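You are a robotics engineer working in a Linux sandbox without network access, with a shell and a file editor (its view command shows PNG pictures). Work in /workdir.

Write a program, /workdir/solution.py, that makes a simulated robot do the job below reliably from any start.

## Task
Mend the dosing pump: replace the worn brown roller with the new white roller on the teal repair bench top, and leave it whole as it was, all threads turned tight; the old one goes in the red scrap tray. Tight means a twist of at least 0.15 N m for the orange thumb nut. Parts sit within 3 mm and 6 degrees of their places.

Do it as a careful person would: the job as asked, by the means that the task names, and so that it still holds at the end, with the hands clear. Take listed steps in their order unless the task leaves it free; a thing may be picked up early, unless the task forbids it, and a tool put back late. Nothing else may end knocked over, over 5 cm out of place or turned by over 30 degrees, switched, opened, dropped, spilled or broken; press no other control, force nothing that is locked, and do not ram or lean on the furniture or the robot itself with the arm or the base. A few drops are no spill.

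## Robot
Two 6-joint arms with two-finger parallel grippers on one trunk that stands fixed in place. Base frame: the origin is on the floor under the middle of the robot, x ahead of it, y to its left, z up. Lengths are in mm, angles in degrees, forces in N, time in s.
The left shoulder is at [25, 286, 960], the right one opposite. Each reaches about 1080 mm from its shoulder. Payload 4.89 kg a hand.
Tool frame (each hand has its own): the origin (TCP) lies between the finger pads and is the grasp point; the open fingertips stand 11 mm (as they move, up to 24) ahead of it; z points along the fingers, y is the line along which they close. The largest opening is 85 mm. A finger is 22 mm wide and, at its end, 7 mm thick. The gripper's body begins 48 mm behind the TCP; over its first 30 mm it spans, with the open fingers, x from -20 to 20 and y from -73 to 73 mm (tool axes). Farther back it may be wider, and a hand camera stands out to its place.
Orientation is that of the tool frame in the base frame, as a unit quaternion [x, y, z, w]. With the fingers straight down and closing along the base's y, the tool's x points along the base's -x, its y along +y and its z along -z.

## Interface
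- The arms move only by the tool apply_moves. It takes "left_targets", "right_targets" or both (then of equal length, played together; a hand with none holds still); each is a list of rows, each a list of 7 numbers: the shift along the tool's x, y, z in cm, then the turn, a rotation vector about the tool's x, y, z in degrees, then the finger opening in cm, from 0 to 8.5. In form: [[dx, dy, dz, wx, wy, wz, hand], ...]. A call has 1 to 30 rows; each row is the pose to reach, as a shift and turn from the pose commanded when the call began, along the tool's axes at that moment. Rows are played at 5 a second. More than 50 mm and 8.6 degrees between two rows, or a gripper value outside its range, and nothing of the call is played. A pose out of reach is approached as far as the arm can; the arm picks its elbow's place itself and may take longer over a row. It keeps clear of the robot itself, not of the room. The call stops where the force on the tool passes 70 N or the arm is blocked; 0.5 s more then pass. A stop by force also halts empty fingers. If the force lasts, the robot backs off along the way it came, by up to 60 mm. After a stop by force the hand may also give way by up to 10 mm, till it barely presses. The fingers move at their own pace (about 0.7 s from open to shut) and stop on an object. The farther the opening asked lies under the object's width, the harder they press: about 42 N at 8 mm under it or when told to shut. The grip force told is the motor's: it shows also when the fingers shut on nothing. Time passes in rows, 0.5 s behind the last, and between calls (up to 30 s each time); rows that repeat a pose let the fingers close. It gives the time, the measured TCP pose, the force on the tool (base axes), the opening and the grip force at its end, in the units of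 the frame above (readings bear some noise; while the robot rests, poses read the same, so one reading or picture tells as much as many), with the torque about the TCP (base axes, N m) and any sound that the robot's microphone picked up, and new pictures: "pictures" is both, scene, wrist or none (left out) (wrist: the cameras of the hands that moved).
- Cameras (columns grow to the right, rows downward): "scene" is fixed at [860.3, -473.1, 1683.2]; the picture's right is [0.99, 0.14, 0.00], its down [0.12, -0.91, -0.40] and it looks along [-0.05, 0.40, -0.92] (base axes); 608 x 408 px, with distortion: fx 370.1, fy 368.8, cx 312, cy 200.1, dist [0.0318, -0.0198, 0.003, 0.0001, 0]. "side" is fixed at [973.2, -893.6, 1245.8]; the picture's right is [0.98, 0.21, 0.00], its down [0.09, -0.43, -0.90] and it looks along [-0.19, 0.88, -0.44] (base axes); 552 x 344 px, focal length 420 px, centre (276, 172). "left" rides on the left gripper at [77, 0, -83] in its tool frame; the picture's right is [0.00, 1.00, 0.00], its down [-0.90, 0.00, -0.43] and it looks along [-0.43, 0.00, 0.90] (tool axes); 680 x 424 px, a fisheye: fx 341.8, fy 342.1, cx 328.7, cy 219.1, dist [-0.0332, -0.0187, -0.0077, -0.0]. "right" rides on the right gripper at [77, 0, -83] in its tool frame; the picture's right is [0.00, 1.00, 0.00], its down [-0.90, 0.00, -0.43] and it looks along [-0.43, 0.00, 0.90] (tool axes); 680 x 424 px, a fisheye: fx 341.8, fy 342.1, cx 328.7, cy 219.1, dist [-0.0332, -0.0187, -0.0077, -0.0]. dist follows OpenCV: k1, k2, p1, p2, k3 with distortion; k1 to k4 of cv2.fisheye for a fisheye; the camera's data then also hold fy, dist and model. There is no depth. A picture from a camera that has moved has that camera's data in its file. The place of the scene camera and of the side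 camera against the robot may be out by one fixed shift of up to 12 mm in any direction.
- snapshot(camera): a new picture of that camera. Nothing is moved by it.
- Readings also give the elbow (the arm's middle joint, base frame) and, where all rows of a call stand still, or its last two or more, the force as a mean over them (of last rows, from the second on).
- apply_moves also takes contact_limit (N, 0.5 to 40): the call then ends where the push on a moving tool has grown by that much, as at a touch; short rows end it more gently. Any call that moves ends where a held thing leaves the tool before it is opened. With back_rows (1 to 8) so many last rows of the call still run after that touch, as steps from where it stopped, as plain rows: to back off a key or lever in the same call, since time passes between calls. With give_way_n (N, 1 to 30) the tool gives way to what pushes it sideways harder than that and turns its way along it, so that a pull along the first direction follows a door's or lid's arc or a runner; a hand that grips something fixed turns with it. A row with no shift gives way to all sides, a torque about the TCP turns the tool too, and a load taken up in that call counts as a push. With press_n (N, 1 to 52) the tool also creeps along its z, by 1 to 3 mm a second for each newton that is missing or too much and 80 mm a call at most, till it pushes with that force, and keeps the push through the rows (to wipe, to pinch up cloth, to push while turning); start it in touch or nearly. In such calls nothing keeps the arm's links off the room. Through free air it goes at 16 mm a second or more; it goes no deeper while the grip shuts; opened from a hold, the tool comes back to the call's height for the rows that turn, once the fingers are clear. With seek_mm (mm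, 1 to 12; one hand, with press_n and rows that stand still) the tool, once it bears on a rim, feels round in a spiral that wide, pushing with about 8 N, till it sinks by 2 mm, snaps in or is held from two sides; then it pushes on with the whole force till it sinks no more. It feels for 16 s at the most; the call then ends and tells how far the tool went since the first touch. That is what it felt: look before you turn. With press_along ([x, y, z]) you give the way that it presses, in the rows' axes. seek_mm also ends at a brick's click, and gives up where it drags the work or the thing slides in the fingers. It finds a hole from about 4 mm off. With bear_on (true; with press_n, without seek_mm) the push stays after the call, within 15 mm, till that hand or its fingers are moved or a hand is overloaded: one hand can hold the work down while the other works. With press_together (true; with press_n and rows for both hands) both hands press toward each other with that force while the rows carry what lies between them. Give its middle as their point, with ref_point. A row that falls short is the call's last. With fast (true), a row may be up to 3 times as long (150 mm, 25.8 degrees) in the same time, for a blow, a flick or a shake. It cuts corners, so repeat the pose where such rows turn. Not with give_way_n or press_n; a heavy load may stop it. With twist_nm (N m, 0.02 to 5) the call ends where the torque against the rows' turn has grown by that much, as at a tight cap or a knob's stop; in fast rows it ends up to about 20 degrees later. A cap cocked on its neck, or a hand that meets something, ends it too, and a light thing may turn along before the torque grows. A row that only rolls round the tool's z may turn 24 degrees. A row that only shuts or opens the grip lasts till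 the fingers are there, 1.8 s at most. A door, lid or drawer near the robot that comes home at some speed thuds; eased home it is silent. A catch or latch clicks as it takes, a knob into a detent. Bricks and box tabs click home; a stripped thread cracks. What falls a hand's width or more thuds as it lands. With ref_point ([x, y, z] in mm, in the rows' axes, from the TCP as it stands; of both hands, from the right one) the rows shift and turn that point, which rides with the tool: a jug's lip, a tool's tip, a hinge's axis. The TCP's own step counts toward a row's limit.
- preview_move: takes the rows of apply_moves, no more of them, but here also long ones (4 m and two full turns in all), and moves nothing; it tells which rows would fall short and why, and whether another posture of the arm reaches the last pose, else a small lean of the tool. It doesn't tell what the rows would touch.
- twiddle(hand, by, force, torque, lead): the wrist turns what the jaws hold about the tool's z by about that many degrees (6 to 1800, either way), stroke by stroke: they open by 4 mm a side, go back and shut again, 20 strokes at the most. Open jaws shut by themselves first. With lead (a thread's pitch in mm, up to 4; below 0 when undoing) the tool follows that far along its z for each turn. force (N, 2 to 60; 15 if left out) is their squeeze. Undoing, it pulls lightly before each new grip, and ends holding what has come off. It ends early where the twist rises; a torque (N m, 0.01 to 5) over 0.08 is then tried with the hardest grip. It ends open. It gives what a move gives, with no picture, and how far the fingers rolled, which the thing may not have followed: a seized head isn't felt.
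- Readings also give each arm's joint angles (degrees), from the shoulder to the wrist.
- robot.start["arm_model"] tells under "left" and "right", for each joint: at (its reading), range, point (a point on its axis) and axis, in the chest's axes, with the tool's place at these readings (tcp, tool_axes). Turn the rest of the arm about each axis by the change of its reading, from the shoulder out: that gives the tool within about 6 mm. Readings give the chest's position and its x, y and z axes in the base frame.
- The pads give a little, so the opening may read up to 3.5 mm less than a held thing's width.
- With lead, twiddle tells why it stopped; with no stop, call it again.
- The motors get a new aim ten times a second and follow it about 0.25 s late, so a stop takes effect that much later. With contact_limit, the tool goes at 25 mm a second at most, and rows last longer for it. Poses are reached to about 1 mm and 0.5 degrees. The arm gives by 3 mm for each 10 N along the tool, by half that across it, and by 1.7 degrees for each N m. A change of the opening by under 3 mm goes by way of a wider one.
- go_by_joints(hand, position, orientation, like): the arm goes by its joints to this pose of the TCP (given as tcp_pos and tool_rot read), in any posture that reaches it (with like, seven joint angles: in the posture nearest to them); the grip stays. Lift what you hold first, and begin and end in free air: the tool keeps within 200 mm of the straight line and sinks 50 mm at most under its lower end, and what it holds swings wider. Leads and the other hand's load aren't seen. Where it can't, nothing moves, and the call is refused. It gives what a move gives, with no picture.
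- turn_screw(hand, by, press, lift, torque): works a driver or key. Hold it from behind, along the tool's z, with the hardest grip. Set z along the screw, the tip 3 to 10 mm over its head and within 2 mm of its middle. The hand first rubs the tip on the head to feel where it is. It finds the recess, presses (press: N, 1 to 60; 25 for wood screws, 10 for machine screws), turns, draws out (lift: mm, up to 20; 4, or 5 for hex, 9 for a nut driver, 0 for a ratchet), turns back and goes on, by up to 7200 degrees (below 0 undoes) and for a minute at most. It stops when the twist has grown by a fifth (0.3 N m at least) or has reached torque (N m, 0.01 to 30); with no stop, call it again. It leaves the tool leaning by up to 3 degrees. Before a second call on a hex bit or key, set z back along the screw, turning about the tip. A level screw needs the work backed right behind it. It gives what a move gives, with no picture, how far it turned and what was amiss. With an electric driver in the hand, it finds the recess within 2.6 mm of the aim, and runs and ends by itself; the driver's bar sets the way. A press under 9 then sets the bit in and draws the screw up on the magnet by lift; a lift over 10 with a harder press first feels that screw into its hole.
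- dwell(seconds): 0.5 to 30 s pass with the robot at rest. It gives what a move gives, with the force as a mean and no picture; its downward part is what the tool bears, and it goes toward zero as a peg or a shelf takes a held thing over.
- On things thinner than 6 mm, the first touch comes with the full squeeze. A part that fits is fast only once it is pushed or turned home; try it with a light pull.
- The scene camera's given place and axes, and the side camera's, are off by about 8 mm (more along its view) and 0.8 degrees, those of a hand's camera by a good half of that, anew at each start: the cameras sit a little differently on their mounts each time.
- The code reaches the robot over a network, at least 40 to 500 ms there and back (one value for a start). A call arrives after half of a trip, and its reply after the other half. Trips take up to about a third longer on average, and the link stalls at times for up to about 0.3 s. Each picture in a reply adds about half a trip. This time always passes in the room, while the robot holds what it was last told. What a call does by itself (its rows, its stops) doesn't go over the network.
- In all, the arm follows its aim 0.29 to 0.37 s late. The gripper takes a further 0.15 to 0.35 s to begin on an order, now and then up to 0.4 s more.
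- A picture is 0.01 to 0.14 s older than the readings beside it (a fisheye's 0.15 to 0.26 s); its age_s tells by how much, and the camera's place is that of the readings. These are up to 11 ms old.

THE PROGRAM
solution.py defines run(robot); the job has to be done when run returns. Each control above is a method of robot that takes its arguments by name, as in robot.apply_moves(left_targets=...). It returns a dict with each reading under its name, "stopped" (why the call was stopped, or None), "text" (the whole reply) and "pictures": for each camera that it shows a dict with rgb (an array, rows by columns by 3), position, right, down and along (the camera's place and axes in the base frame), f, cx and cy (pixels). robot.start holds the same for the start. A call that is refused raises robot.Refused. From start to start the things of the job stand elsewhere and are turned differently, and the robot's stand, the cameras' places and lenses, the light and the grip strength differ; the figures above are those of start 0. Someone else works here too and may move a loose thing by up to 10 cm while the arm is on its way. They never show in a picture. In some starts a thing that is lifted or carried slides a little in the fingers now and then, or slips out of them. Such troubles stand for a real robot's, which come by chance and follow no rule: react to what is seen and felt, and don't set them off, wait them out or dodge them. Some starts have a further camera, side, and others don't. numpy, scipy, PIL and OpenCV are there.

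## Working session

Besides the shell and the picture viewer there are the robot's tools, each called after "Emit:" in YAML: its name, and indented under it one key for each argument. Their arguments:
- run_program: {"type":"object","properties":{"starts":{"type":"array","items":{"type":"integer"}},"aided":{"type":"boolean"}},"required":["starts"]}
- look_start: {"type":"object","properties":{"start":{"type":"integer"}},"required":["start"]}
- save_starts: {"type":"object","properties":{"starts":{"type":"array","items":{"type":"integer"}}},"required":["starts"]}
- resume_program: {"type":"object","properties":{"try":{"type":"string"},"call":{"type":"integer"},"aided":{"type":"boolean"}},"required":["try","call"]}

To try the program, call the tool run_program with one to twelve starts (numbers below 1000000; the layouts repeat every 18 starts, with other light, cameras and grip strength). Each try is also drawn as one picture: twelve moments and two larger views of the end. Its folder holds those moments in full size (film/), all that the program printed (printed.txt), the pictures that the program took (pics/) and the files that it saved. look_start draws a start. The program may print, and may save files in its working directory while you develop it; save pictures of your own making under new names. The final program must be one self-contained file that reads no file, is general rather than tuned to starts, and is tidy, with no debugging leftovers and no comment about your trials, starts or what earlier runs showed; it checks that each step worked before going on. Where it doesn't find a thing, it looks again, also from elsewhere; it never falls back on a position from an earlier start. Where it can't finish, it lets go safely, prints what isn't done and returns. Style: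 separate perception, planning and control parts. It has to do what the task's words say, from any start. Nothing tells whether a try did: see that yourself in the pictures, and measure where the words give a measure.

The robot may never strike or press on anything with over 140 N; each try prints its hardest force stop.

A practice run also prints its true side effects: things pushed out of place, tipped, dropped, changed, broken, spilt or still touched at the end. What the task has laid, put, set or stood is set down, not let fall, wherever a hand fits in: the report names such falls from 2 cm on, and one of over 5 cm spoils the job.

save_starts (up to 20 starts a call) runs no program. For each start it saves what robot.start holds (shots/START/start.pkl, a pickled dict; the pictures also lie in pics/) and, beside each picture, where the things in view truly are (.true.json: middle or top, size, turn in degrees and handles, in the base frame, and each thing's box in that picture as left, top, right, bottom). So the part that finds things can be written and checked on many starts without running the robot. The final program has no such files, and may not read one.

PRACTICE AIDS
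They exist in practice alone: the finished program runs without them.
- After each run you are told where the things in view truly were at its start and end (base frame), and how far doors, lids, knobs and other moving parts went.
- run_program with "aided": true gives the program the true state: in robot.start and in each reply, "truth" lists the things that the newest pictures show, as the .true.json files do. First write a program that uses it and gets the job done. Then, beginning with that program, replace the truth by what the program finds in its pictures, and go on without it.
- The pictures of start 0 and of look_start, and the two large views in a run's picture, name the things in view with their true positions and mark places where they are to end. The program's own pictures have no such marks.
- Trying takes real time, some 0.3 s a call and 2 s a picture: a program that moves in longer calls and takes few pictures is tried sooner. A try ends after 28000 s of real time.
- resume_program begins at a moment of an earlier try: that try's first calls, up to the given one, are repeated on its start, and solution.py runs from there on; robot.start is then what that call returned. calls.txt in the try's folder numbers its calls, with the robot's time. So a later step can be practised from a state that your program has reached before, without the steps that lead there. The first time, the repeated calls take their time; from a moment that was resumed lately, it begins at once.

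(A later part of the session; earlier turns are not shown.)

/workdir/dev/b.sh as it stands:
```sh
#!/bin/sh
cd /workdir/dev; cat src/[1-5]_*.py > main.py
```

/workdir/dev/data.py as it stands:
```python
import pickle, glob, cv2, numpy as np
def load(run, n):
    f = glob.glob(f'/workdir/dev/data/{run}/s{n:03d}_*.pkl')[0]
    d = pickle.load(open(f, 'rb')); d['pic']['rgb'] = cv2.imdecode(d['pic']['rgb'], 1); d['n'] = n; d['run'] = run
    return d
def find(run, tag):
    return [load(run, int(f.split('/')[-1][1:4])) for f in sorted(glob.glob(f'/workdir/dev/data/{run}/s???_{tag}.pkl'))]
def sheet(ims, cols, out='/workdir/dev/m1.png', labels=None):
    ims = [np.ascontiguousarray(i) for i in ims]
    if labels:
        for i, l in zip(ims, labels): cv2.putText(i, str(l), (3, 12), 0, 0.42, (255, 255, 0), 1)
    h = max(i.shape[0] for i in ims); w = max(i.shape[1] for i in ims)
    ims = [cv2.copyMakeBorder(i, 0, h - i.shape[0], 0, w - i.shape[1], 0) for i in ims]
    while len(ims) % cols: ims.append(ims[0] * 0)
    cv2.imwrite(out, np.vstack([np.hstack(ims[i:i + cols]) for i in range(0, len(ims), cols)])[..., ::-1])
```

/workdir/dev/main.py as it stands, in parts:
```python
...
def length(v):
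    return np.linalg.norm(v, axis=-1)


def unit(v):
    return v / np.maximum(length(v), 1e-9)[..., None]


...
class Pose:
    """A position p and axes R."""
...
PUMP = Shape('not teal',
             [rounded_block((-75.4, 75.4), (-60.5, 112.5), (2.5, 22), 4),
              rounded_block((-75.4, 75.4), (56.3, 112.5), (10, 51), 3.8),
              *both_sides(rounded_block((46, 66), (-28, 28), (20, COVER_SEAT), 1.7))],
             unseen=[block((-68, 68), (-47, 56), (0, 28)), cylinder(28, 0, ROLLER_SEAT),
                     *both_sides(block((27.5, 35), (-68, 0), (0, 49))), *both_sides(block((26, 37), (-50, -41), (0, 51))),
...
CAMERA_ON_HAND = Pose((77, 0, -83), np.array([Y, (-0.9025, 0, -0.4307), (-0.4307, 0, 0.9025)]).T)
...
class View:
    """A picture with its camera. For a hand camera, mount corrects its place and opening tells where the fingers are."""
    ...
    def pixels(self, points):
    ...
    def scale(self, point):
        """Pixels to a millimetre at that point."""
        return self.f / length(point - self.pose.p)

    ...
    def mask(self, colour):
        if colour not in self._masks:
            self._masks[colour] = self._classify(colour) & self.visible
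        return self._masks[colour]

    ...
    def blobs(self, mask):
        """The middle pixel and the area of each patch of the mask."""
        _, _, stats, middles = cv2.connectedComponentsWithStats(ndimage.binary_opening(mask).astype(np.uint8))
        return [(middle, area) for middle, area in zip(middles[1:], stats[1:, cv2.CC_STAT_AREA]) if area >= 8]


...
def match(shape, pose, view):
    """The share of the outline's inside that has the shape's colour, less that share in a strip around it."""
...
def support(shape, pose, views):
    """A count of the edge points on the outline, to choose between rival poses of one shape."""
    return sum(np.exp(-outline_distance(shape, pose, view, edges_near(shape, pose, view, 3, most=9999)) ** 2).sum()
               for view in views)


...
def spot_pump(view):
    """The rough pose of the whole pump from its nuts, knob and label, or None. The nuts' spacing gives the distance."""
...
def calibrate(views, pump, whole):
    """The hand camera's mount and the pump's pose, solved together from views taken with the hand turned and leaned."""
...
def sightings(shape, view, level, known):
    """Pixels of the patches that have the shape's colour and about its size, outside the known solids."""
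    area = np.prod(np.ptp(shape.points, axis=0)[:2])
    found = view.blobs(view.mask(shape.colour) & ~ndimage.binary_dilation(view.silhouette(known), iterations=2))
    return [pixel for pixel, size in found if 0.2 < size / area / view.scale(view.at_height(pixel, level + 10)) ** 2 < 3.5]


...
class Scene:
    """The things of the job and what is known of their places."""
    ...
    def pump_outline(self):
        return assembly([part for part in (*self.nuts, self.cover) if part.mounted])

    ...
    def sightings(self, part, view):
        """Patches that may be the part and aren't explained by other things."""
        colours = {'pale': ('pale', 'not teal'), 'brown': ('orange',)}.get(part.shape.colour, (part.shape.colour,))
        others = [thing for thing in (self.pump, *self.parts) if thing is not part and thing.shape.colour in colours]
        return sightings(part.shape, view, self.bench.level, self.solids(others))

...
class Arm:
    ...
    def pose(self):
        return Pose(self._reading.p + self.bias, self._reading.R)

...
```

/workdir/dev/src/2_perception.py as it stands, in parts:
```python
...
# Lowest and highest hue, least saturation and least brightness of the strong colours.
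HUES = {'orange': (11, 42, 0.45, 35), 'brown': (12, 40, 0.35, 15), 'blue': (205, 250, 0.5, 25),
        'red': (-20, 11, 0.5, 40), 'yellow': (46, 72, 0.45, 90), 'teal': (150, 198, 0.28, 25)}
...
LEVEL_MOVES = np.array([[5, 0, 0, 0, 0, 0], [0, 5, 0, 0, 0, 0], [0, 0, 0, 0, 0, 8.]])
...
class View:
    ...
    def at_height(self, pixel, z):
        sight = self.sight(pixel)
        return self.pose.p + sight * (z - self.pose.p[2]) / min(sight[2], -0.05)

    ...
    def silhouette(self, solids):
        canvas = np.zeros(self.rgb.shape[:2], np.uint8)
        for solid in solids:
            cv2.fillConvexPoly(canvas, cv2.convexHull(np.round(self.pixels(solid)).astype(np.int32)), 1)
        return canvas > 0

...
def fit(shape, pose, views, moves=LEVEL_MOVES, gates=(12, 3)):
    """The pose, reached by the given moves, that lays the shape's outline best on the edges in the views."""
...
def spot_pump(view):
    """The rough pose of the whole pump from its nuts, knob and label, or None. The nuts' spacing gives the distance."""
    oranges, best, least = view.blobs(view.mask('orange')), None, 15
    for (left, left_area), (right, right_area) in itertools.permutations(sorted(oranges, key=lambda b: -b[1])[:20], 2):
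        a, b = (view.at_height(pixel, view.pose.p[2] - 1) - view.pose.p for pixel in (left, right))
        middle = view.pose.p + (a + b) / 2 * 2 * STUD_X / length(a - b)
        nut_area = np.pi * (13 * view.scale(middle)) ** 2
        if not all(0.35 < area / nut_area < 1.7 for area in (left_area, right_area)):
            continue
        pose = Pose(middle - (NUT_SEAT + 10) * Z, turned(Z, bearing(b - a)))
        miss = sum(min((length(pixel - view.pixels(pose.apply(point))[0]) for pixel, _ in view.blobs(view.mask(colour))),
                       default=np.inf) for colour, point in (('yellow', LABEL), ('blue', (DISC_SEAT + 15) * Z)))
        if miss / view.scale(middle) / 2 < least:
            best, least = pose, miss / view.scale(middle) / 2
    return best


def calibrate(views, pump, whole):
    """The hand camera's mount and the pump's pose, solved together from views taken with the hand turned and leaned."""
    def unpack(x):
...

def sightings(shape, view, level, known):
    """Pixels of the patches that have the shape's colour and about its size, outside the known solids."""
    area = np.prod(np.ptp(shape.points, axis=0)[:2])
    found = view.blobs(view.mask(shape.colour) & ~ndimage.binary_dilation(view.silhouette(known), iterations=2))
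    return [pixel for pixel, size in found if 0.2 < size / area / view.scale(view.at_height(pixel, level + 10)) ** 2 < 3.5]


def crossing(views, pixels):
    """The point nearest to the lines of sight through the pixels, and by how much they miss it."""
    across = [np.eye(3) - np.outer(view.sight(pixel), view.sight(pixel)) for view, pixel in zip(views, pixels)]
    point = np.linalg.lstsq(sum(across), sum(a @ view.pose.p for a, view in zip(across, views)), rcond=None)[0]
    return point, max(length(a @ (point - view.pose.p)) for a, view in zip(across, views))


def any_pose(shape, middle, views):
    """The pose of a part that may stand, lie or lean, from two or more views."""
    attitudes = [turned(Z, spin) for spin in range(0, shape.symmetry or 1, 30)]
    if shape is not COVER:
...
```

```bash
cd /workdir/dev; cat > u2.py <<'EOF'
import pickle, json, time, glob, numpy as np, sys
from main import *
from data import sheet
ims=[];lab=[]
for s in (0,3,10,14,15,17):
    st = pickle.load(open(f'/workdir/shots/{s}/start.pkl','rb'))
    tj = json.load(open(glob.glob(f'/workdir/shots/{s}/pics/*scene.true.json')[0]))
    th = tj['things'] if isinstance(tj, dict) else tj
    T = {x['name']: x for x in th}
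    v = View(st['pictures']['scene'])
    c = v.pixels(np.array(T['blue rotor disc']['centre']))[0].astype(int)
    im = st['pictures']['scene']['rgb']
    m = np.zeros_like(im)
    for k,col in (('teal',(0,100,100)),('pale',(200,200,200)),('orange',(255,128,0)),('blue',(0,0,255)),('yellow',(255,255,0)),('red',(255,0,0))):
        m[v.mask(k)] = col
    cr = lambda a: cv2.resize(a[c[1]-45:c[1]+45, c[0]-45:c[0]+45], None, fx=3.5, fy=3.5, interpolation=cv2.INTER_NEAREST)
    ims += [cr(im), cr(m)]; lab += [s, s]
    print(s, [(np.round(p-c).tolist(), int(a)) for p,a in v.blobs(v.mask('orange')) if length(p-c)<50], np.pi*(13*v.scale(np.array(T['blue rotor disc']['centre'])))**2,
      [(np.round(p-c).tolist(), int(a)) for p,a in v.blobs(v.mask('yellow')) if length(p-c)<60], [(np.round(p-c).tolist(), int(a)) for p,a in v.blobs(v.mask('blue')) if length(p-c)<60], len(v.blobs(v.mask('orange'))))
sheet(ims,4,labels=lab)
EOF
python u2.py
```

```text
0 [([-10.0, -19.0], 27)] 83.72162573656833 [([38.0, -8.0], 152)] [([4.0, -4.0], 46)] 3
3 [([-30.0, -7.0], 51), ([27.0, 13.0], 121)] 158.78611531522816 [([33.0, -26.0], 321)] [([-2.0, 2.0], 77)] 9
10 [([23.0, 12.0], 33)] 92.86830208813062 [([23.0, -20.0], 168)] [([1.0, 6.0], 51)] 4
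14 [([36.0, 3.0], 109), ([-30.0, 10.0], 37)] 187.31889711166798 [([23.0, -39.0], 350)] [([2.0, 5.0], 105)] 9
15 [([-25.0, -9.0], 24), ([19.0, 16.0], 54)] 112.52348051125193 [([31.0, -19.0], 224)] [([-3.0, 1.0], 35)] 7
17 [([-10.0, -14.0], 43), ([17.0, 21.0], 44)] 86.42487976780222 [([38.0, -3.0], 188)] [([3.0, 2.0], 40)] 5
```

View /workdir/dev/m1.png

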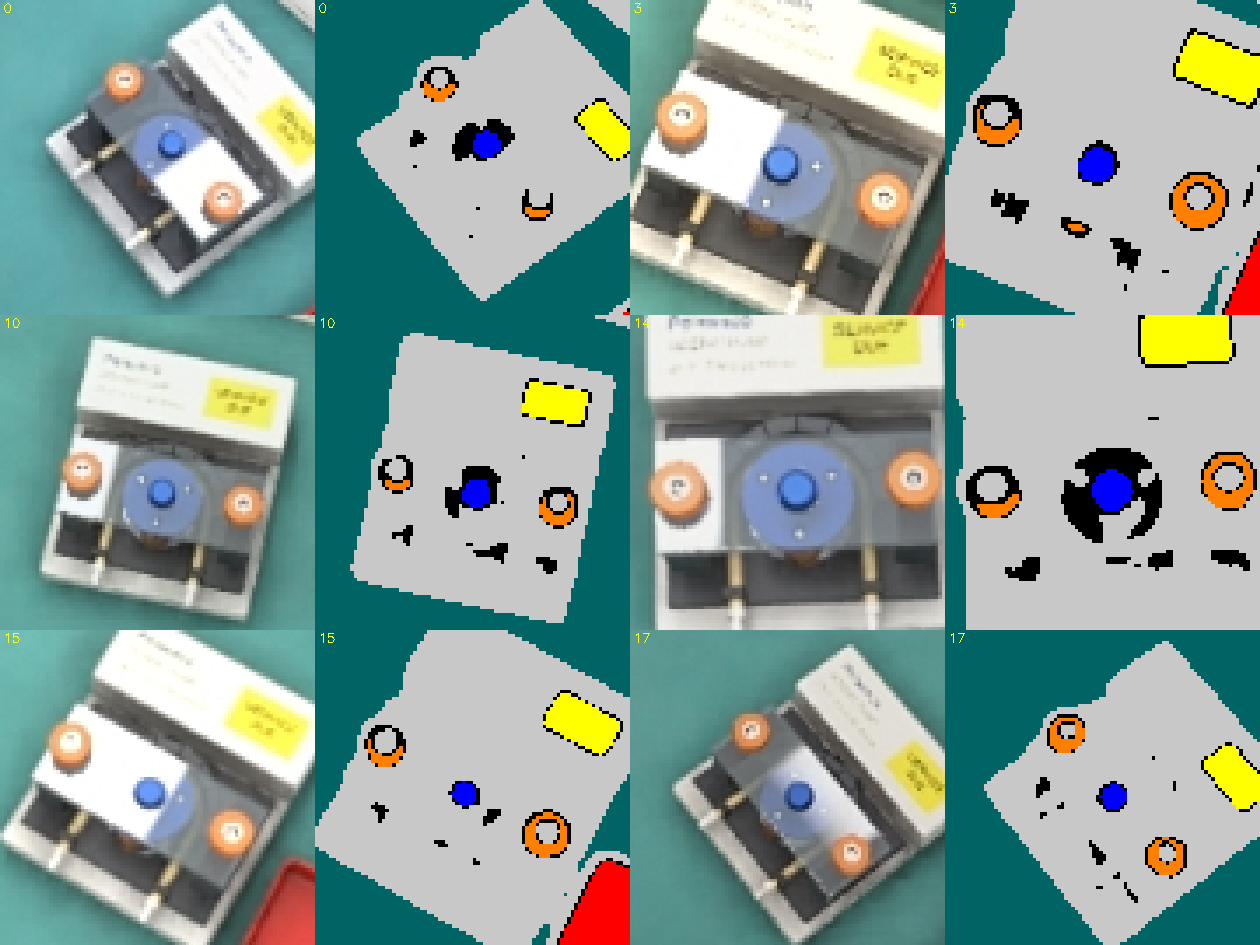

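```bash
cd /workdir/dev; cat > u2.py <<'EOF'
import pickle, json, time, glob, numpy as np, sys
from main import *
from data import sheet
ims=[];lab=[]
for s in (1,12,16,17):
    st = pickle.load(open(f'/workdir/shots/{s}/start.pkl','rb'))
    v = View(st['pictures']['scene'])
    im = st['pictures']['scene']['rgb']
    m = np.zeros_like(im)
    for k,col in (('teal',(0,100,100)),('pale',(200,200,200)),('orange',(255,128,0)),('blue',(0,0,255)),('yellow',(255,255,0)),('red',(255,0,0))):
        m[v.mask(k)] = col
    p = spot_pump(v); sc=Scene(p)
    for px in sc.sightings(sc.new_roller, v): cv2.circle(m, tuple(int(a) for a in px), 8, (255,0,255), 1)
    ims += [im, m]; lab += [s, s]
sheet(ims,2,labels=lab)
EOF
python u2.py
```

```text
(no output)
```

View /workdir/dev/m1.png

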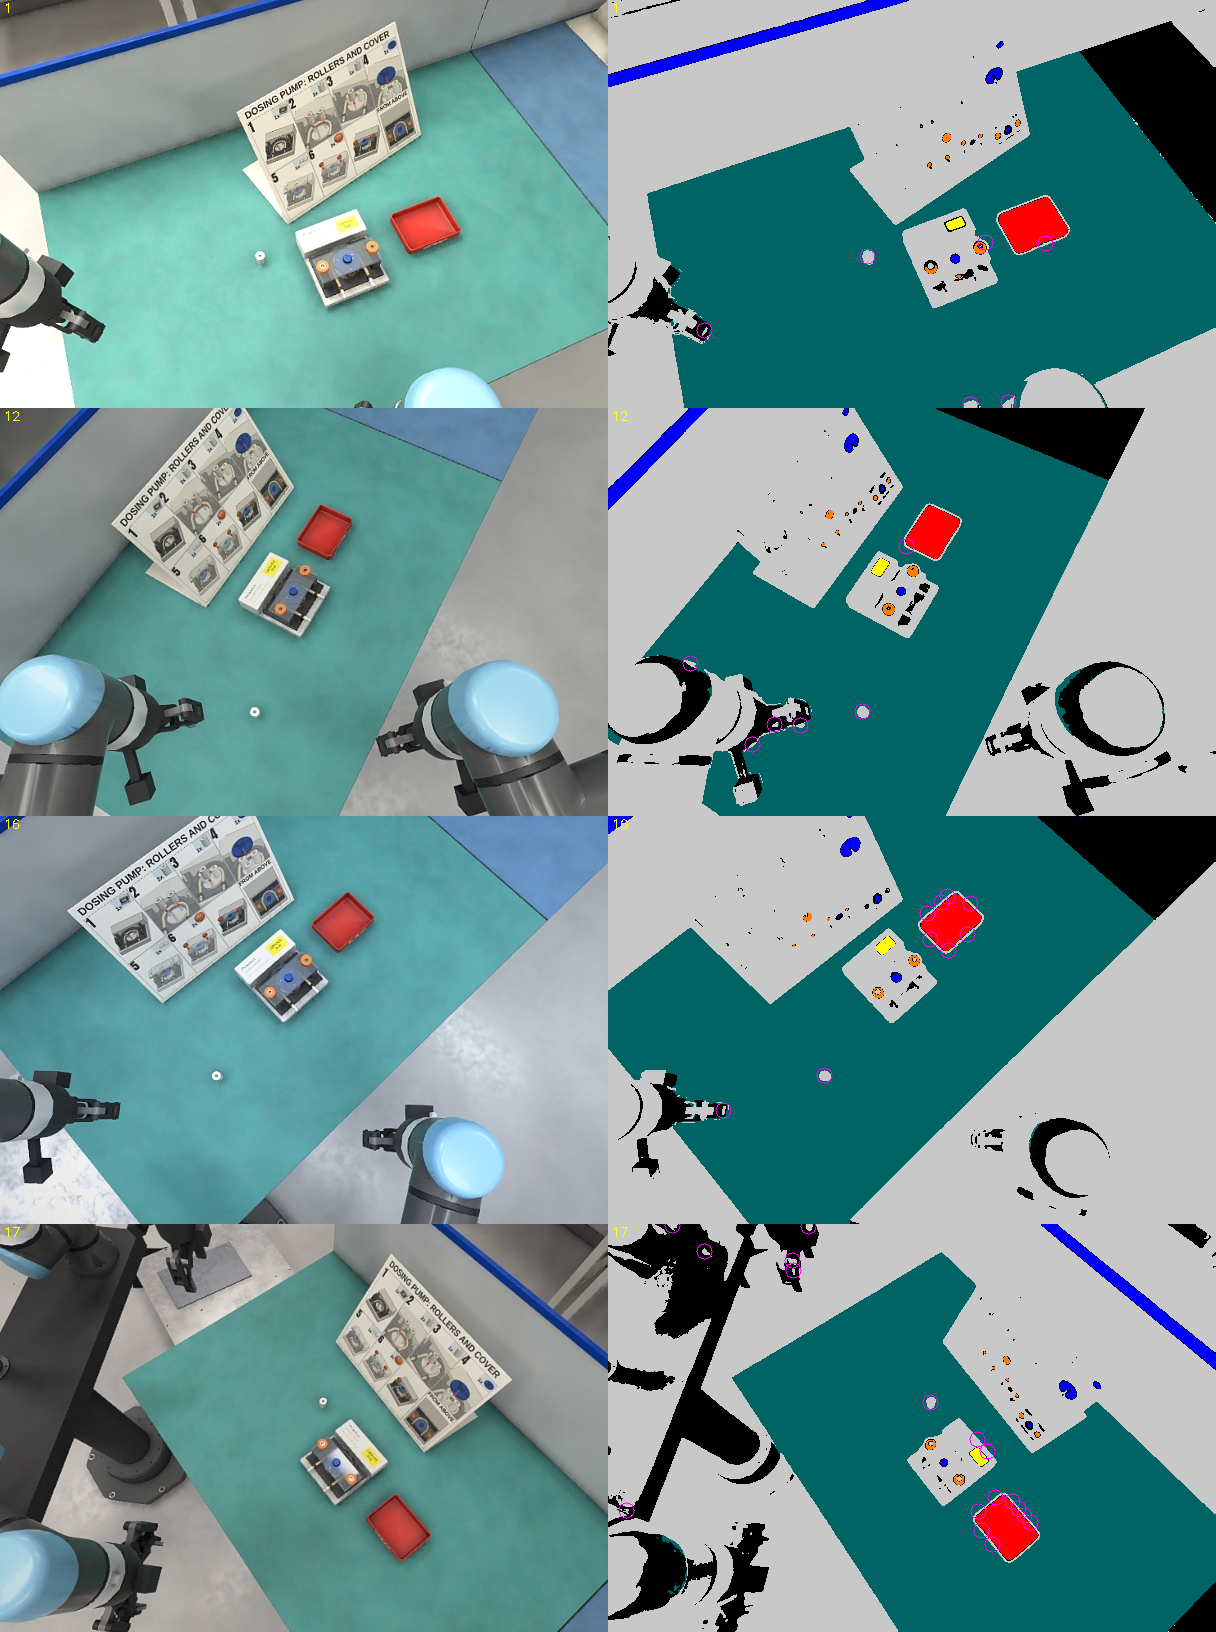

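```bash
cd /workdir/dev; python - <<'EOF'
import re
p='src/2_perception.py'; s=open(p).read()
s=s.replace("'orange': (11, 42, 0.45, 35)","'orange': (11, 42, 0.3, 35)")
old=s[s.index("def sightings("):s.index("def crossing(")]
new='''def sightings(shape, view, level, known):
    """Pixels of patches with the shape's colour and size outside the known solids, those most alone on the bench first."""
    size = np.ptp(shape.points, axis=0)
    mask = view.mask(shape.colour) & ~ndimage.binary_dilation(view.silhouette(known), iterations=2)
    labels, found = ndimage.label(ndimage.binary_opening(mask))[0], []
    for label, box in enumerate(ndimage.find_objects(labels), 1):
        box = tuple(slice(max(side.start - 5, 0), side.stop + 5) for side in box)
        patch = ndimage.binary_fill_holes(labels[box] == label)
        pixel = (ndimage.center_of_mass(patch) + np.array([side.start for side in box]))[::-1]
        scale = view.scale(view.at_height(pixel, level + 10))
        if 0.2 < patch.sum() / (size[0] * size[1] * scale ** 2) < 3.5 and ndimage.distance_transform_edt(patch).max() > 0.2 * size[1] * scale:
            rim = ndimage.binary_dilation(patch, iterations=5) & ~ndimage.binary_dilation(patch, iterations=2)
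            found.append((view.mask('teal')[box][rim].mean(), pixel))
    return [pixel for _, pixel in sorted(found, key=lambda entry: -entry[0])]


'''
s=s.replace(old,new)
s=s.replace("0.35 < area / nut_area < 1.7","0.25 < area / nut_area < 1.8")
s=s.replace('''            best, least = pose, miss / view.scale(middle) / 2
    return best
''','''            best, least = pose, miss / view.scale(middle) / 2
    if best is None:
        return None
    sight = unit(best.p - view.pose.p)
    return fit(PUMP, best, [view], np.vstack([LEVEL_MOVES, [*30 * sight, 0, 0, 0]]), gates=(15 * view.scale(best.p), 3, 2))
''')
open(p,'w').write(s)
EOF
./b.sh; python u1.py | head -18 | sed 's/np.float64//g' | cut -c 38-
```

```text
('scene', [6.6, 11.8, -1.8], (-45.4)) ('tray', True, [0.1, -1.2], 135, -45.0) [([0.0, 2.0], True), ([-806.0, 591.0], False), ([-291.0, 525.0], False), ([-295.0, 472.0], False), ([-829.0, 39.0], False), ([-552.0, -49.0], False), ([-280.0, -226.0], False), ([-666.0, -339.0], False), ([-301.0, -340.0], False)] ('side', [-4.4, -5.5, 1.9], (-44.6)) 1.6
('scene', [-4.3, -4.7, -16.0], (-44.6)) ('tray', True, [2.9, 0.0], 135, -45.0) [([-2.0, 0.0], True), ([-171.0, -380.0], True), ([-201.0, -313.0], True)] ('side', None) 2.0
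('scene', [-2.9, 8.5, -17.5], (-44.8)) ('tray', True, [1.2, -0.3], 135, -45.0) [([-0.0, -0.0], True), ([-167.0, 348.0], True), ([-264.0, -510.0], False), ([-274.0, -443.0], False), ([-279.0, -482.0], False)] ('side', [-3.6, 2.7, -1.8], (-44.2)) 1.7
('scene', [-7.3, -1.0, 0.2], (-45.7)) ('tray', True, [-0.3, -1.2], 43, 43.0) [([1.0, 3.0], True), ([292.0, -153.0], False)] ('side', [-0.6, 4.3, -13.2], (-45.0)) 2.1
('scene', [6.1, 7.3, -10.9], (-45.3)) ('tray', True, [1.5, -1.5], 135, -45.0) [([0.0, 2.0], True), ([-50.0, 469.0], True), ([-104.0, 422.0], True)] ('side', [-11.0, -4.0, -14.2], (-45.3)) 1.8
('scene', [16.6, -4.7, -24.6], (-45.0)) ('tray', True, [3.2, -1.5], 135, -45.0) [([-2.0, 0.0], True), ([-76.0, 180.0], True), ([344.0, -333.0], True), ([358.0, -347.0], True)] ('side', [-3.8, 1.4, -0.5], (-44.8)) 1.6
('scene', [15.2, -7.3, -19.6], (-44.9)) ('tray', True, [0.9, -1.0], 135, -45.0) [([0.0, 0.0], True), ([-25.0, 410.0], True), ([18.0, 498.0], True)] ('side', [-0.6, 1.0, 2.1], (-44.6)) 2.0
('scene', [0.2, -2.3, 11.1], (-45.1)) ('tray', True, [1.5, -1.1], 135, -45.0) [([-1.0, 0.0], True)] ('side', [13.0, -10.4, 1.5], (-45.0)) 1.6
('scene', [-5.8, 1.8, -1.0], (-45.6)) ('tray', True, [-0.9, -1.8], 134, -45.0) [([1.0, 2.0], True), ([316.0, -89.0], True), ([-60.0, -143.0], True), ([278.0, -202.0], True)] ('side', [-12.7, -4.3, -0.5], (-44.8)) 1.7
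('scene', [-9.6, -0.4, -1.1], (-45.1)) ('tray', True, [0.8, -1.0], 135, -45.0) [([1.0, 1.0], True), ([-362.0, 206.0], True), ([263.0, -312.0], True)] ('side', [1.6, 5.8, -9.8], (-45.5)) 1.5
 ('scene', [-4.4, -8.7, -14.3], (-44.8)) ('tray', True, [1.5, 0.7], 135, -45.0) [([-1.0, -1.0], True), ([-144.0, 316.0], True), ([299.0, -311.0], True), ([-110.0, 429.0], True), ([-129.0, 395.0], True), ([1165.0, -25.0], False), ([976.0, 45.0], False)] ('side', None) 1.4
 ('scene', [5.0, 9.8, -10.4], (-45.2)) ('tray', True, [1.1, -1.5], 135, -45.0) [([0.0, 3.0], True), ([-99.0, 342.0], True), ([-126.0, 343.0], True), ([-112.0, 360.0], True)] ('side', [8.0, -2.7, 2.0], (-44.8)) 1.5
 ('scene', [2.2, -15.5, -15.9], (-45.3)) ('tray', True, [0.4, -3.1], 134, -45.0) [([0.0, 5.0], True), ([224.0, 364.0], True), ([11.0, 143.0], True), ([29.0, 197.0], True)] ('side', [10.9, -1.5, -13.4], (-45.2)) 2.0
 ('scene', [-20.8, 12.7, -5.2], (-44.7)) ('tray', True, [0.9, 0.8], 135, -45.0) [([-1.0, -1.0], True), ([-322.0, -226.0], False)] ('side', [3.7, -9.6, -2.5], (-45.2)) 2.0
 ('scene', [-1.8, -4.7, -12.1], (-45.2)) ('tray', True, [-0.1, -2.1], 135, -45.0) [([1.0, 2.0], True), ([-181.0, 319.0], True), ([-197.0, 286.0], True), ([-201.0, 325.0], False)] ('side', [8.0, -2.8, -4.5], (-45.8)) 1.5
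 ('scene', [-9.5, -2.0, 6.2], (-45.7)) ('tray', True, [-0.5, -0.5], 47, 48.0) [([2.0, 2.0], True), ([140.0, -275.0], False), ([-407.0, 355.0], False)] ('side', [0.2, 1.6, 3.4], (-44.7)) 1.3
 ('scene', [6.3, 16.5, -8.4], (-44.7)) ('tray', True, [3.6, 0.5], 136, -45.0) [([-2.0, 0.0], True), ([-89.0, 223.0], True)] ('side', [10.3, 0.6, -3.0], (-44.9)) 1.5
 ('scene', [6.7, 1.9, -15.4], (-45.5)) ('tray', True, [-0.2, -1.8], 135, -45.0) [([2.0, 1.0], True), ([-953.0, 557.0], False), ([-489.0, 611.0], False), ([-804.0, 458.0], False), ([-509.0, 456.0], False), ([-1005.0, 394.0], False), ([-497.0, 418.0], False), ([-720.0, -389.0], False)] ('side', [-0.4, -2.7, -16.3], (-44.8)) 1.5
```

```bash
cd /workdir/dev; ls data/r8_9 data/r8_1 | head -60; cat > u3.py <<'EOF'
import pickle, glob, time, numpy as np
from main import *
from data import load, find, sheet
CAL = pickle.load(open('cal.pkl','rb'))
out={}
for run in sorted(CAL):
    recs = find(run,'pump*') + find(run,'cal*')
    recs = [r for r in recs if r['n']<12]
    views = [View(r['pic'], opening=r['w']) for r in recs]
    t0=time.time()
    sp = [spot_pump(v) for v in views]
    near = next(p for p in sp if p)
    sc = Scene(near)
    m, pump, mis = calibrate(views, near, sc.pump_outline())
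    c = np.array([x for x in recs[0]['truth'] if x['name']=='blue rotor disc'][0]['centre'])
    print(run, len(views), [p is not None for p in sp].count(True), np.round(near.p-pump.p,1), np.round(m,2), np.round(pump.p,2), round(pump.yaw,2), round(mis,2), c, round(time.time()-t0,1))
    out[run]=(m,pump.p,pump.R)
pickle.dump(out,open('cal2.pkl','wb'))
EOF
python u3.py
```

```text
data/r8_1:
s001_pump_high.pkl
s002_pump.pkl
s003_pump.pkl
s004_pump.pkl
s005_pump.pkl
s006_white_pre.pkl
s007_white_pre1.pkl
s008_white_grip.pkl
s009_white_up.pkl
s010_white_across.pkl
s011_white_down.pkl
s012_white_left.pkl
s013_white_pre.pkl
s014_white_pre1.pkl
s015_white_grip.pkl
s016_white_up.pkl
s017_white_across.pkl
s018_white_down.pkl
s019_white_left.pkl
s020_white_pre.pkl
s021_white_pre1.pkl
s022_white_grip.pkl
s023_white_up.pkl
s024_white_across.pkl
s025_white_down.pkl
s026_white_left.pkl
s027_white_pre.pkl
s028_white_pre1.pkl
s029_white_grip.pkl
s030_white_up.pkl
s031_white_across.pkl
s032_white_down.pkl
s033_white_left.pkl
s034_white_pre.pkl
s035_white_pre1.pkl
s036_white_grip.pkl
s037_white_up.pkl
s038_white_across.pkl
s039_white_down.pkl
s040_white_left.pkl

data/r8_9:
s001_pump_high.pkl
s002_pump.pkl
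s003_pump.pkl
s004_pump.pkl
s005_pump.pkl
s006_white_pre.pkl
s007_white_pre1.pkl
s008_white_grip.pkl
s009_white_up.pkl
s010_white_across.pkl
s011_white_left.pkl
s012_white_lying.pkl
s013_white_lying.pkl
s014_lost.pkl
s015_lost2.pkl
r7_0 5 5 [-2.1 -1.5 -1.7] [-2.1   3.01 -0.39  0.02  0.3  -0.29] [ 886.13 -150.61  745.17] -44.89 0.29 [ 886. -151.  809.] 8.1
r7_15 5 5 [ 3. -3. -4.] [ 2.88 -1.32 -2.75 -0.44  0.18 -0.2 ] [ 886.12 -221.96  736.27] -45.01 0.27 [ 886. -221.  809.] 7.5
r7_4 5 5 [3.2 3.  1.2] [ 1.17 -1.02 -0.92  0.57 -0.16 -0.34] [ 850.57 -256.85  734.16] -44.55 0.28 [ 851. -257.  809.] 8.7
r7_5 5 5 [-5.1  1.9 -2.7] [-2.63  1.48 -1.18 -0.25 -0.37 -0.21] [ 885.72 -150.19  737.63] -44.93 0.26 [ 886. -151.  809.] 8.6
r8_1 5 5 [-7.7  6.8 -0.5] [-11.24   0.21   0.27  -0.11   0.12  -0.09] [ 886.01 -150.78  741.35] -44.72 0.34 [ 886. -151.  809.] 7.6
r8_10 5 5 [ 0.4 -5.6  0.3] [1.88 3.3  1.4  0.04 0.42 0.16] [ 885.96 -150.28  744.9 ] -44.83 0.26 [ 886. -151.  809.] 7.4
r8_11 5 5 [ 0.5 -0.3 -0.2] [ 0.19 -1.3   1.   -0.12  0.11 -0.46] [ 885.7  -150.81  735.05] -44.63 0.3 [ 886. -151.  809.] 7.1
r8_12 5 5 [ 0.1  2.7 -0.5] [-2.44 -4.73 -1.92 -0.4   0.12 -0.58] [ 885.88 -151.12  741.62] -44.46 0.36 [ 886. -151.  809.] 8.1
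r8_13 5 5 [-0.7  0.  -1.2] [-1.93  0.54 -1.23 -0.07  0.23 -0.06] [ 886.07 -151.2   739.64] -44.56 0.26 [ 886. -151.  809.] 7.4
r8_2 5 5 [ 1.4  1.2 -1.1] [-1.01  1.01 -2.12  0.41  0.18 -0.12] [ 885.89 -150.15  746.44] -45.15 0.29 [ 886. -151.  809.] 5.7
r8_3 5 5 [-0.5  3.  -0.4] [-0.39 -2.1  -2.11 -0.09 -0.34 -0.61] [ 885.81 -151.17  740.6 ] -44.67 0.31 [ 886. -151.  809.] 6.7
r8_5 5 5 [-5.2  2.4 -4.8] [-2.37  1.91 -2.41 -0.27 -0.48  0.03] [ 885.79 -150.26  738.9 ] -45.19 0.28 [ 886. -151.  809.] 6.3
r8_6 5 5 [-3.4  1.7 -1.1] [-5.5  -0.42 -0.14 -0.34  0.36 -0.52] [ 886.75 -150.57  738.53] -44.19 0.27 [ 886. -151.  809.] 6.4
r8_7 5 5 [-6.6 -7.3 -1.2] [-0.53  7.94  3.63 -0.22  0.23 -0.47] [ 885.97 -150.56  740.46] -44.61 0.25 [ 886. -151.  809.] 5.0
r8_8 5 5 [-2.4  0.4 -1.6] [-2.25  0.22 -0.29 -0.25  0.1  -0.6 ] [ 886.16 -150.55  742.11] -44.78 0.26 [ 886. -151.  809.] 5.0
r8_9 5 5 [-1.4 -2.  -0.3] [-1.64  1.22  0.42 -0.16  0.36 -0.37] [ 886.38 -150.55  738.05] -44.79 0.24 [ 886. -151.  809.] 4.3
```

```bash
cd /workdir/dev; cat > u4.py <<'EOF'
import pickle, glob, time, numpy as np, sys
from main import *
from data import load, find, sheet
CAL = pickle.load(open('cal2.pkl','rb'))
def calz(run):
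    m,p,R = CAL[run]; m=m.copy()
    dz = 740-p[2]
    m[:3] += CAMERA_ON_HAND.R.T @ np.array([0,0,-dz])
    return m, Pose([p[0],p[1],740],R)
def V(r): return View(r['pic'], calz(r['run'])[0], r['w'])
def truth(r,name,near=None):
    c=[x for x in r['truth'] if x['name']==name]
    if near is not None: c.sort(key=lambda x: length(np.array(x['centre'][:2])-near[:2]))
    return c[0] if c else None
if __name__=='__main__':
  for run in ('r7_0','r7_4'):
    m,pump = calz(run)
    for n in range(1,102):
        r = load(run,n)
        if length((r['p']-pump.p)[:2])>90: continue
        sc = Scene(pump)
        if 6<=n<=74 or 75<=n<=87: sc.nuts[1].mounted = n<10
        if 6<=n<=74: sc.nuts[0].mounted=False
        if 18<=n<=68: sc.cover.mounted=False
        t0=time.time(); v=V(r); t1=time.time()
        sh=sc.pump_outline(); new=fit(sh,pump,[v],gates=(14,6,2.5))
        t2=time.time()
        print(run,n,r['tag'],np.round(r['p']-pump.p).tolist(),'d',np.round(new.p-pump.p,1)[:2],round(new.yaw-pump.yaw,2),'sup',round(support(sh,new,[v])),'match',round(match(sh,new,v),2),round(t1-t0,2),round(t2-t1,2))
EOF
python u4.py | awk 'NR%2==1'
```

```text
r7_0 1 pump_high [-28.0, -28.0, 240.0] d [-0.  -0.2] 0.01 sup 591 match 0.99 0.02 0.21
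r7_0 3 pump [0.0, -0.0, 146.0] d [-0.1  0.2] 0.02 sup 841 match 0.95 0.01 0.13
r7_0 5 pump [0.0, -0.0, 145.0] d [ 0.1 -0.1] 0.05 sup 745 match 0.94 0.01 0.19
r7_0 10 nut_lifted [40.0, -39.0, 134.0] d [-0.1  0.4] -0.22 sup 605 match 0.95 0.01 0.14
r7_0 15 cover_pre [-1.0, -0.0, 119.0] d [0.1 0.4] -0.02 sup 777 match 0.82 0.01 0.13
r7_0 17 cover_pre2 [-0.0, 0.0, 87.0] d [0.1 0.3] -0.03 sup 848 match 0.92 0.01 0.13
r7_0 19 cover_lifted [-0.0, 0.0, 116.0] d [0.1 0. ] 0.01 sup 652 match 0.66 0.01 0.07
r7_0 25 disc_pre [0.0, -1.0, 116.0] d [-0.1  0.1] 0.02 sup 491 match 0.93 0.01 0.07
r7_0 27 disc_pre2 [0.0, -0.0, 91.0] d [-0.1  0.1] -0.03 sup 567 match 0.87 0.01 0.1
r7_0 29 disc_lifted [-0.0, -0.0, 127.0] d [-0.1  0.3] -0.04 sup 577 match 0.96 0.01 0.11
r7_0 34 worn_pre [-14.0, -13.0, 111.0] d [-0.4  0.1] 0.04 sup 427 match 0.78 0.01 0.11
r7_0 36 worn_pre1 [-19.0, -17.0, 90.0] d [-0.2  0.2] 0.04 sup 652 match 0.98 0.01 0.11
r7_0 38 worn_grip [-18.0, -18.0, 65.0] d [-0.3  0.1] 0.08 sup 630 match 1.0 0.01 0.09
r7_0 40 worn_lifted2 [-18.0, -17.0, 110.0] d [-0.1 -0.2] 0.01 sup 625 match 0.82 0.01 0.14
r7_0 44 pin [-14.0, -13.0, 109.0] d [-0.3  0.3] 0.16 sup 511 match 0.89 0.01 0.14
r7_0 51 white_touch [-13.0, -13.0, 67.0] d [-0.1 -0.1] -0.1 sup 583 match 0.99 0.01 0.09
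r7_0 53 white_in2 [-2.0, 0.0, 145.0] d [0.  0.1] -0.02 sup 630 match 0.95 0.01 0.12
r7_0 60 blue rotor disc_touch [-1.0, 0.0, 92.0] d [0.  0.2] -0.04 sup 556 match 0.92 0.01 0.11
r7_0 67 clear pump cover_over [-0.0, -0.0, 112.0] d [0.1 0.1] -0.01 sup 665 match 0.83 0.01 0.15
r7_0 69 clear pump cover_seek [-1.0, -0.0, 87.0] d [0.2 0. ] -0.05 sup 689 match 0.9 0.01 0.13
r7_0 76 nut_over [-40.0, 39.0, 117.0] d [-0.4  0. ] -0.13 sup 489 match 0.9 0.02 0.28
r7_0 78 screw [-39.0, 40.0, 105.0] d [-0.7  0. ] -0.39 sup 522 match 0.86 0.01 0.17
r7_0 80 screw [-40.0, 40.0, 104.0] d [-0.8 -0.5] -0.77 sup 518 match 0.89 0.01 0.13
r7_0 82 screw [-40.0, 39.0, 102.0] d [-0.7 -0.5] -0.72 sup 517 match 0.94 0.01 0.12
r7_0 84 screw [-40.0, 39.0, 101.0] d [2.7 2.7] 3.65 sup 16 match 0.51 0.01 0.28
r7_0 91 nut_over [39.0, -40.0, 116.0] d [-0.4 -0. ] -0.01 sup 654 match 0.87 0.01 0.12
r7_0 93 screw [39.0, -40.0, 106.0] d [-0.4  0.2] -0.5 sup 629 match 0.93 0.01 0.19
r7_0 95 screw [39.0, -40.0, 104.0] d [-0.5 -0.3] -0.2 sup 643 match 0.98 0.01 0.21
r7_0 97 screw [39.0, -40.0, 102.0] d [-0.2  0.3] -0.53 sup 629 match 0.96 0.01 0.17
r7_0 99 screw [39.0, -40.0, 101.0] d [-4.2 -4.3] 6.05 sup 512 match 0.75 0.01 0.3
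r7_0 101 end [-0.0, -1.0, 145.0] d [-0.3 -0.2] -0.15 sup 564 match 0.91 0.01 0.2
r7_4 2 pump [0.0, 1.0, 144.0] d [-0.1 -0.1] 0.02 sup 733 match 0.94 0.0 0.13
r7_4 4 pump [1.0, 0.0, 145.0] d [ 0.2 -0.1] 0.01 sup 776 match 0.89 0.01 0.15
r7_4 6 nut_lifted [-40.0, 40.0, 135.0] d [0.5 0.3] 0.09 sup 573 match 0.87 0.01 0.17
r7_4 14 nonuts [0.0, -1.0, 145.0] d [ 0.2 -0.1] 0.1 sup 669 match 0.96 0.01 0.14
r7_4 16 cover_pre1 [1.0, -1.0, 112.0] d [0.1 0.1] -0.02 sup 798 match 0.84 0.01 0.11
r7_4 18 cover_grip [-0.0, 0.0, 87.0] d [0.2 0.1] 0.05 sup 633 match 0.65 0.01 0.09
r7_4 24 nocover [0.0, -0.0, 147.0] d [ 0.2 -0.1] 0.02 sup 621 match 0.96 0.01 0.16
r7_4 26 disc_pre1 [-0.0, -1.0, 117.0] d [-0.1 -0. ] 0.06 sup 639 match 0.9 0.01 0.13
r7_4 28 disc_grip [0.0, -1.0, 92.0] d [0.2 0.2] 0.09 sup 583 match 0.96 0.01 0.12
r7_4 33 nodisc [1.0, 1.0, 144.0] d [0.  0.1] -0.05 sup 624 match 0.94 0.01 0.09
r7_4 35 worn_pre [-12.0, -14.0, 110.0] d [-0.2  0.2] 0.09 sup 613 match 0.92 0.01 0.06
r7_4 37 worn_pre2 [-18.0, -17.0, 65.0] d [-0.3  0.2] 0.24 sup 590 match 0.81 0.01 0.12
r7_4 39 worn_lifted [-17.0, -19.0, 110.0] d [-0.2 -0. ] 0.15 sup 635 match 0.94 0.01 0.15
r7_4 43 noworn [1.0, 1.0, 145.0] d [ 0.3 -0.1] 0.03 sup 630 match 0.95 0.01 0.12
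r7_4 50 white_over [-12.0, -13.0, 103.0] d [-0.1  0.4] 0.11 sup 582 match 1.0 0.01 0.11
r7_4 52 white_in [-13.0, -14.0, 110.0] d [-0.4  0.2] 0.06 sup 605 match 0.99 0.01 0.12
r7_4 59 blue rotor disc_over [1.0, 0.0, 102.0] d [0.1 0.4] 0.1 sup 566 match 0.9 0.01 0.16
r7_4 61 blue rotor disc_in [1.0, -1.0, 145.0] d [0.1 0.1] -0.01 sup 633 match 0.96 0.01 0.1
r7_4 68 clear pump cover_touch [0.0, 1.0, 87.0] d [0.5 0.1] 0.05 sup 636 match 0.7 0.01 0.09
r7_4 75 nut_over [-39.0, 40.0, 118.0] d [0.4 0.5] -0.04 sup 448 match 0.9 0.0 0.16
r7_4 77 screw [-38.0, 40.0, 104.0] d [0.3 0. ] 0.11 sup 401 match 0.91 0.01 0.18
r7_4 79 screw [-40.0, 39.0, 103.0] d [0.2 0.2] 0.09 sup 417 match 0.94 0.01 0.13
r7_4 81 screw [-40.0, 39.0, 101.0] d [0.4 0.3] 0.02 sup 407 match 0.94 0.01 0.19
r7_4 83 screw [-40.0, 39.0, 100.0] d [0.6 0.4] 0.2 sup 389 match 0.95 0.01 0.12
r7_4 90 nut_over [40.0, -40.0, 117.0] d [-0.9 -0.4] 0.12 sup 637 match 0.89 0.01 0.19
r7_4 92 nut_seek [37.0, -42.0, 105.0] d [-2.3 -1.9] -0.96 sup 658 match 0.95 0.01 0.21
r7_4 94 screw [37.0, -42.0, 103.0] d [-2.3 -2.1] -0.92 sup 554 match 0.99 0.01 0.18
r7_4 96 screw [37.0, -42.0, 102.0] d [-2.2 -1.9] -0.87 sup 566 match 0.99 0.01 0.15
r7_4 98 screw [37.0, -42.0, 100.0] d [-2.4 -1.5] -0.89 sup 552 match 0.98 0.01 0.18
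r7_4 100 nut_done [38.0, -41.0, 140.0] d [-2.2 -2.1] -1.04 sup 573 match 0.93 0.01 0.24
```

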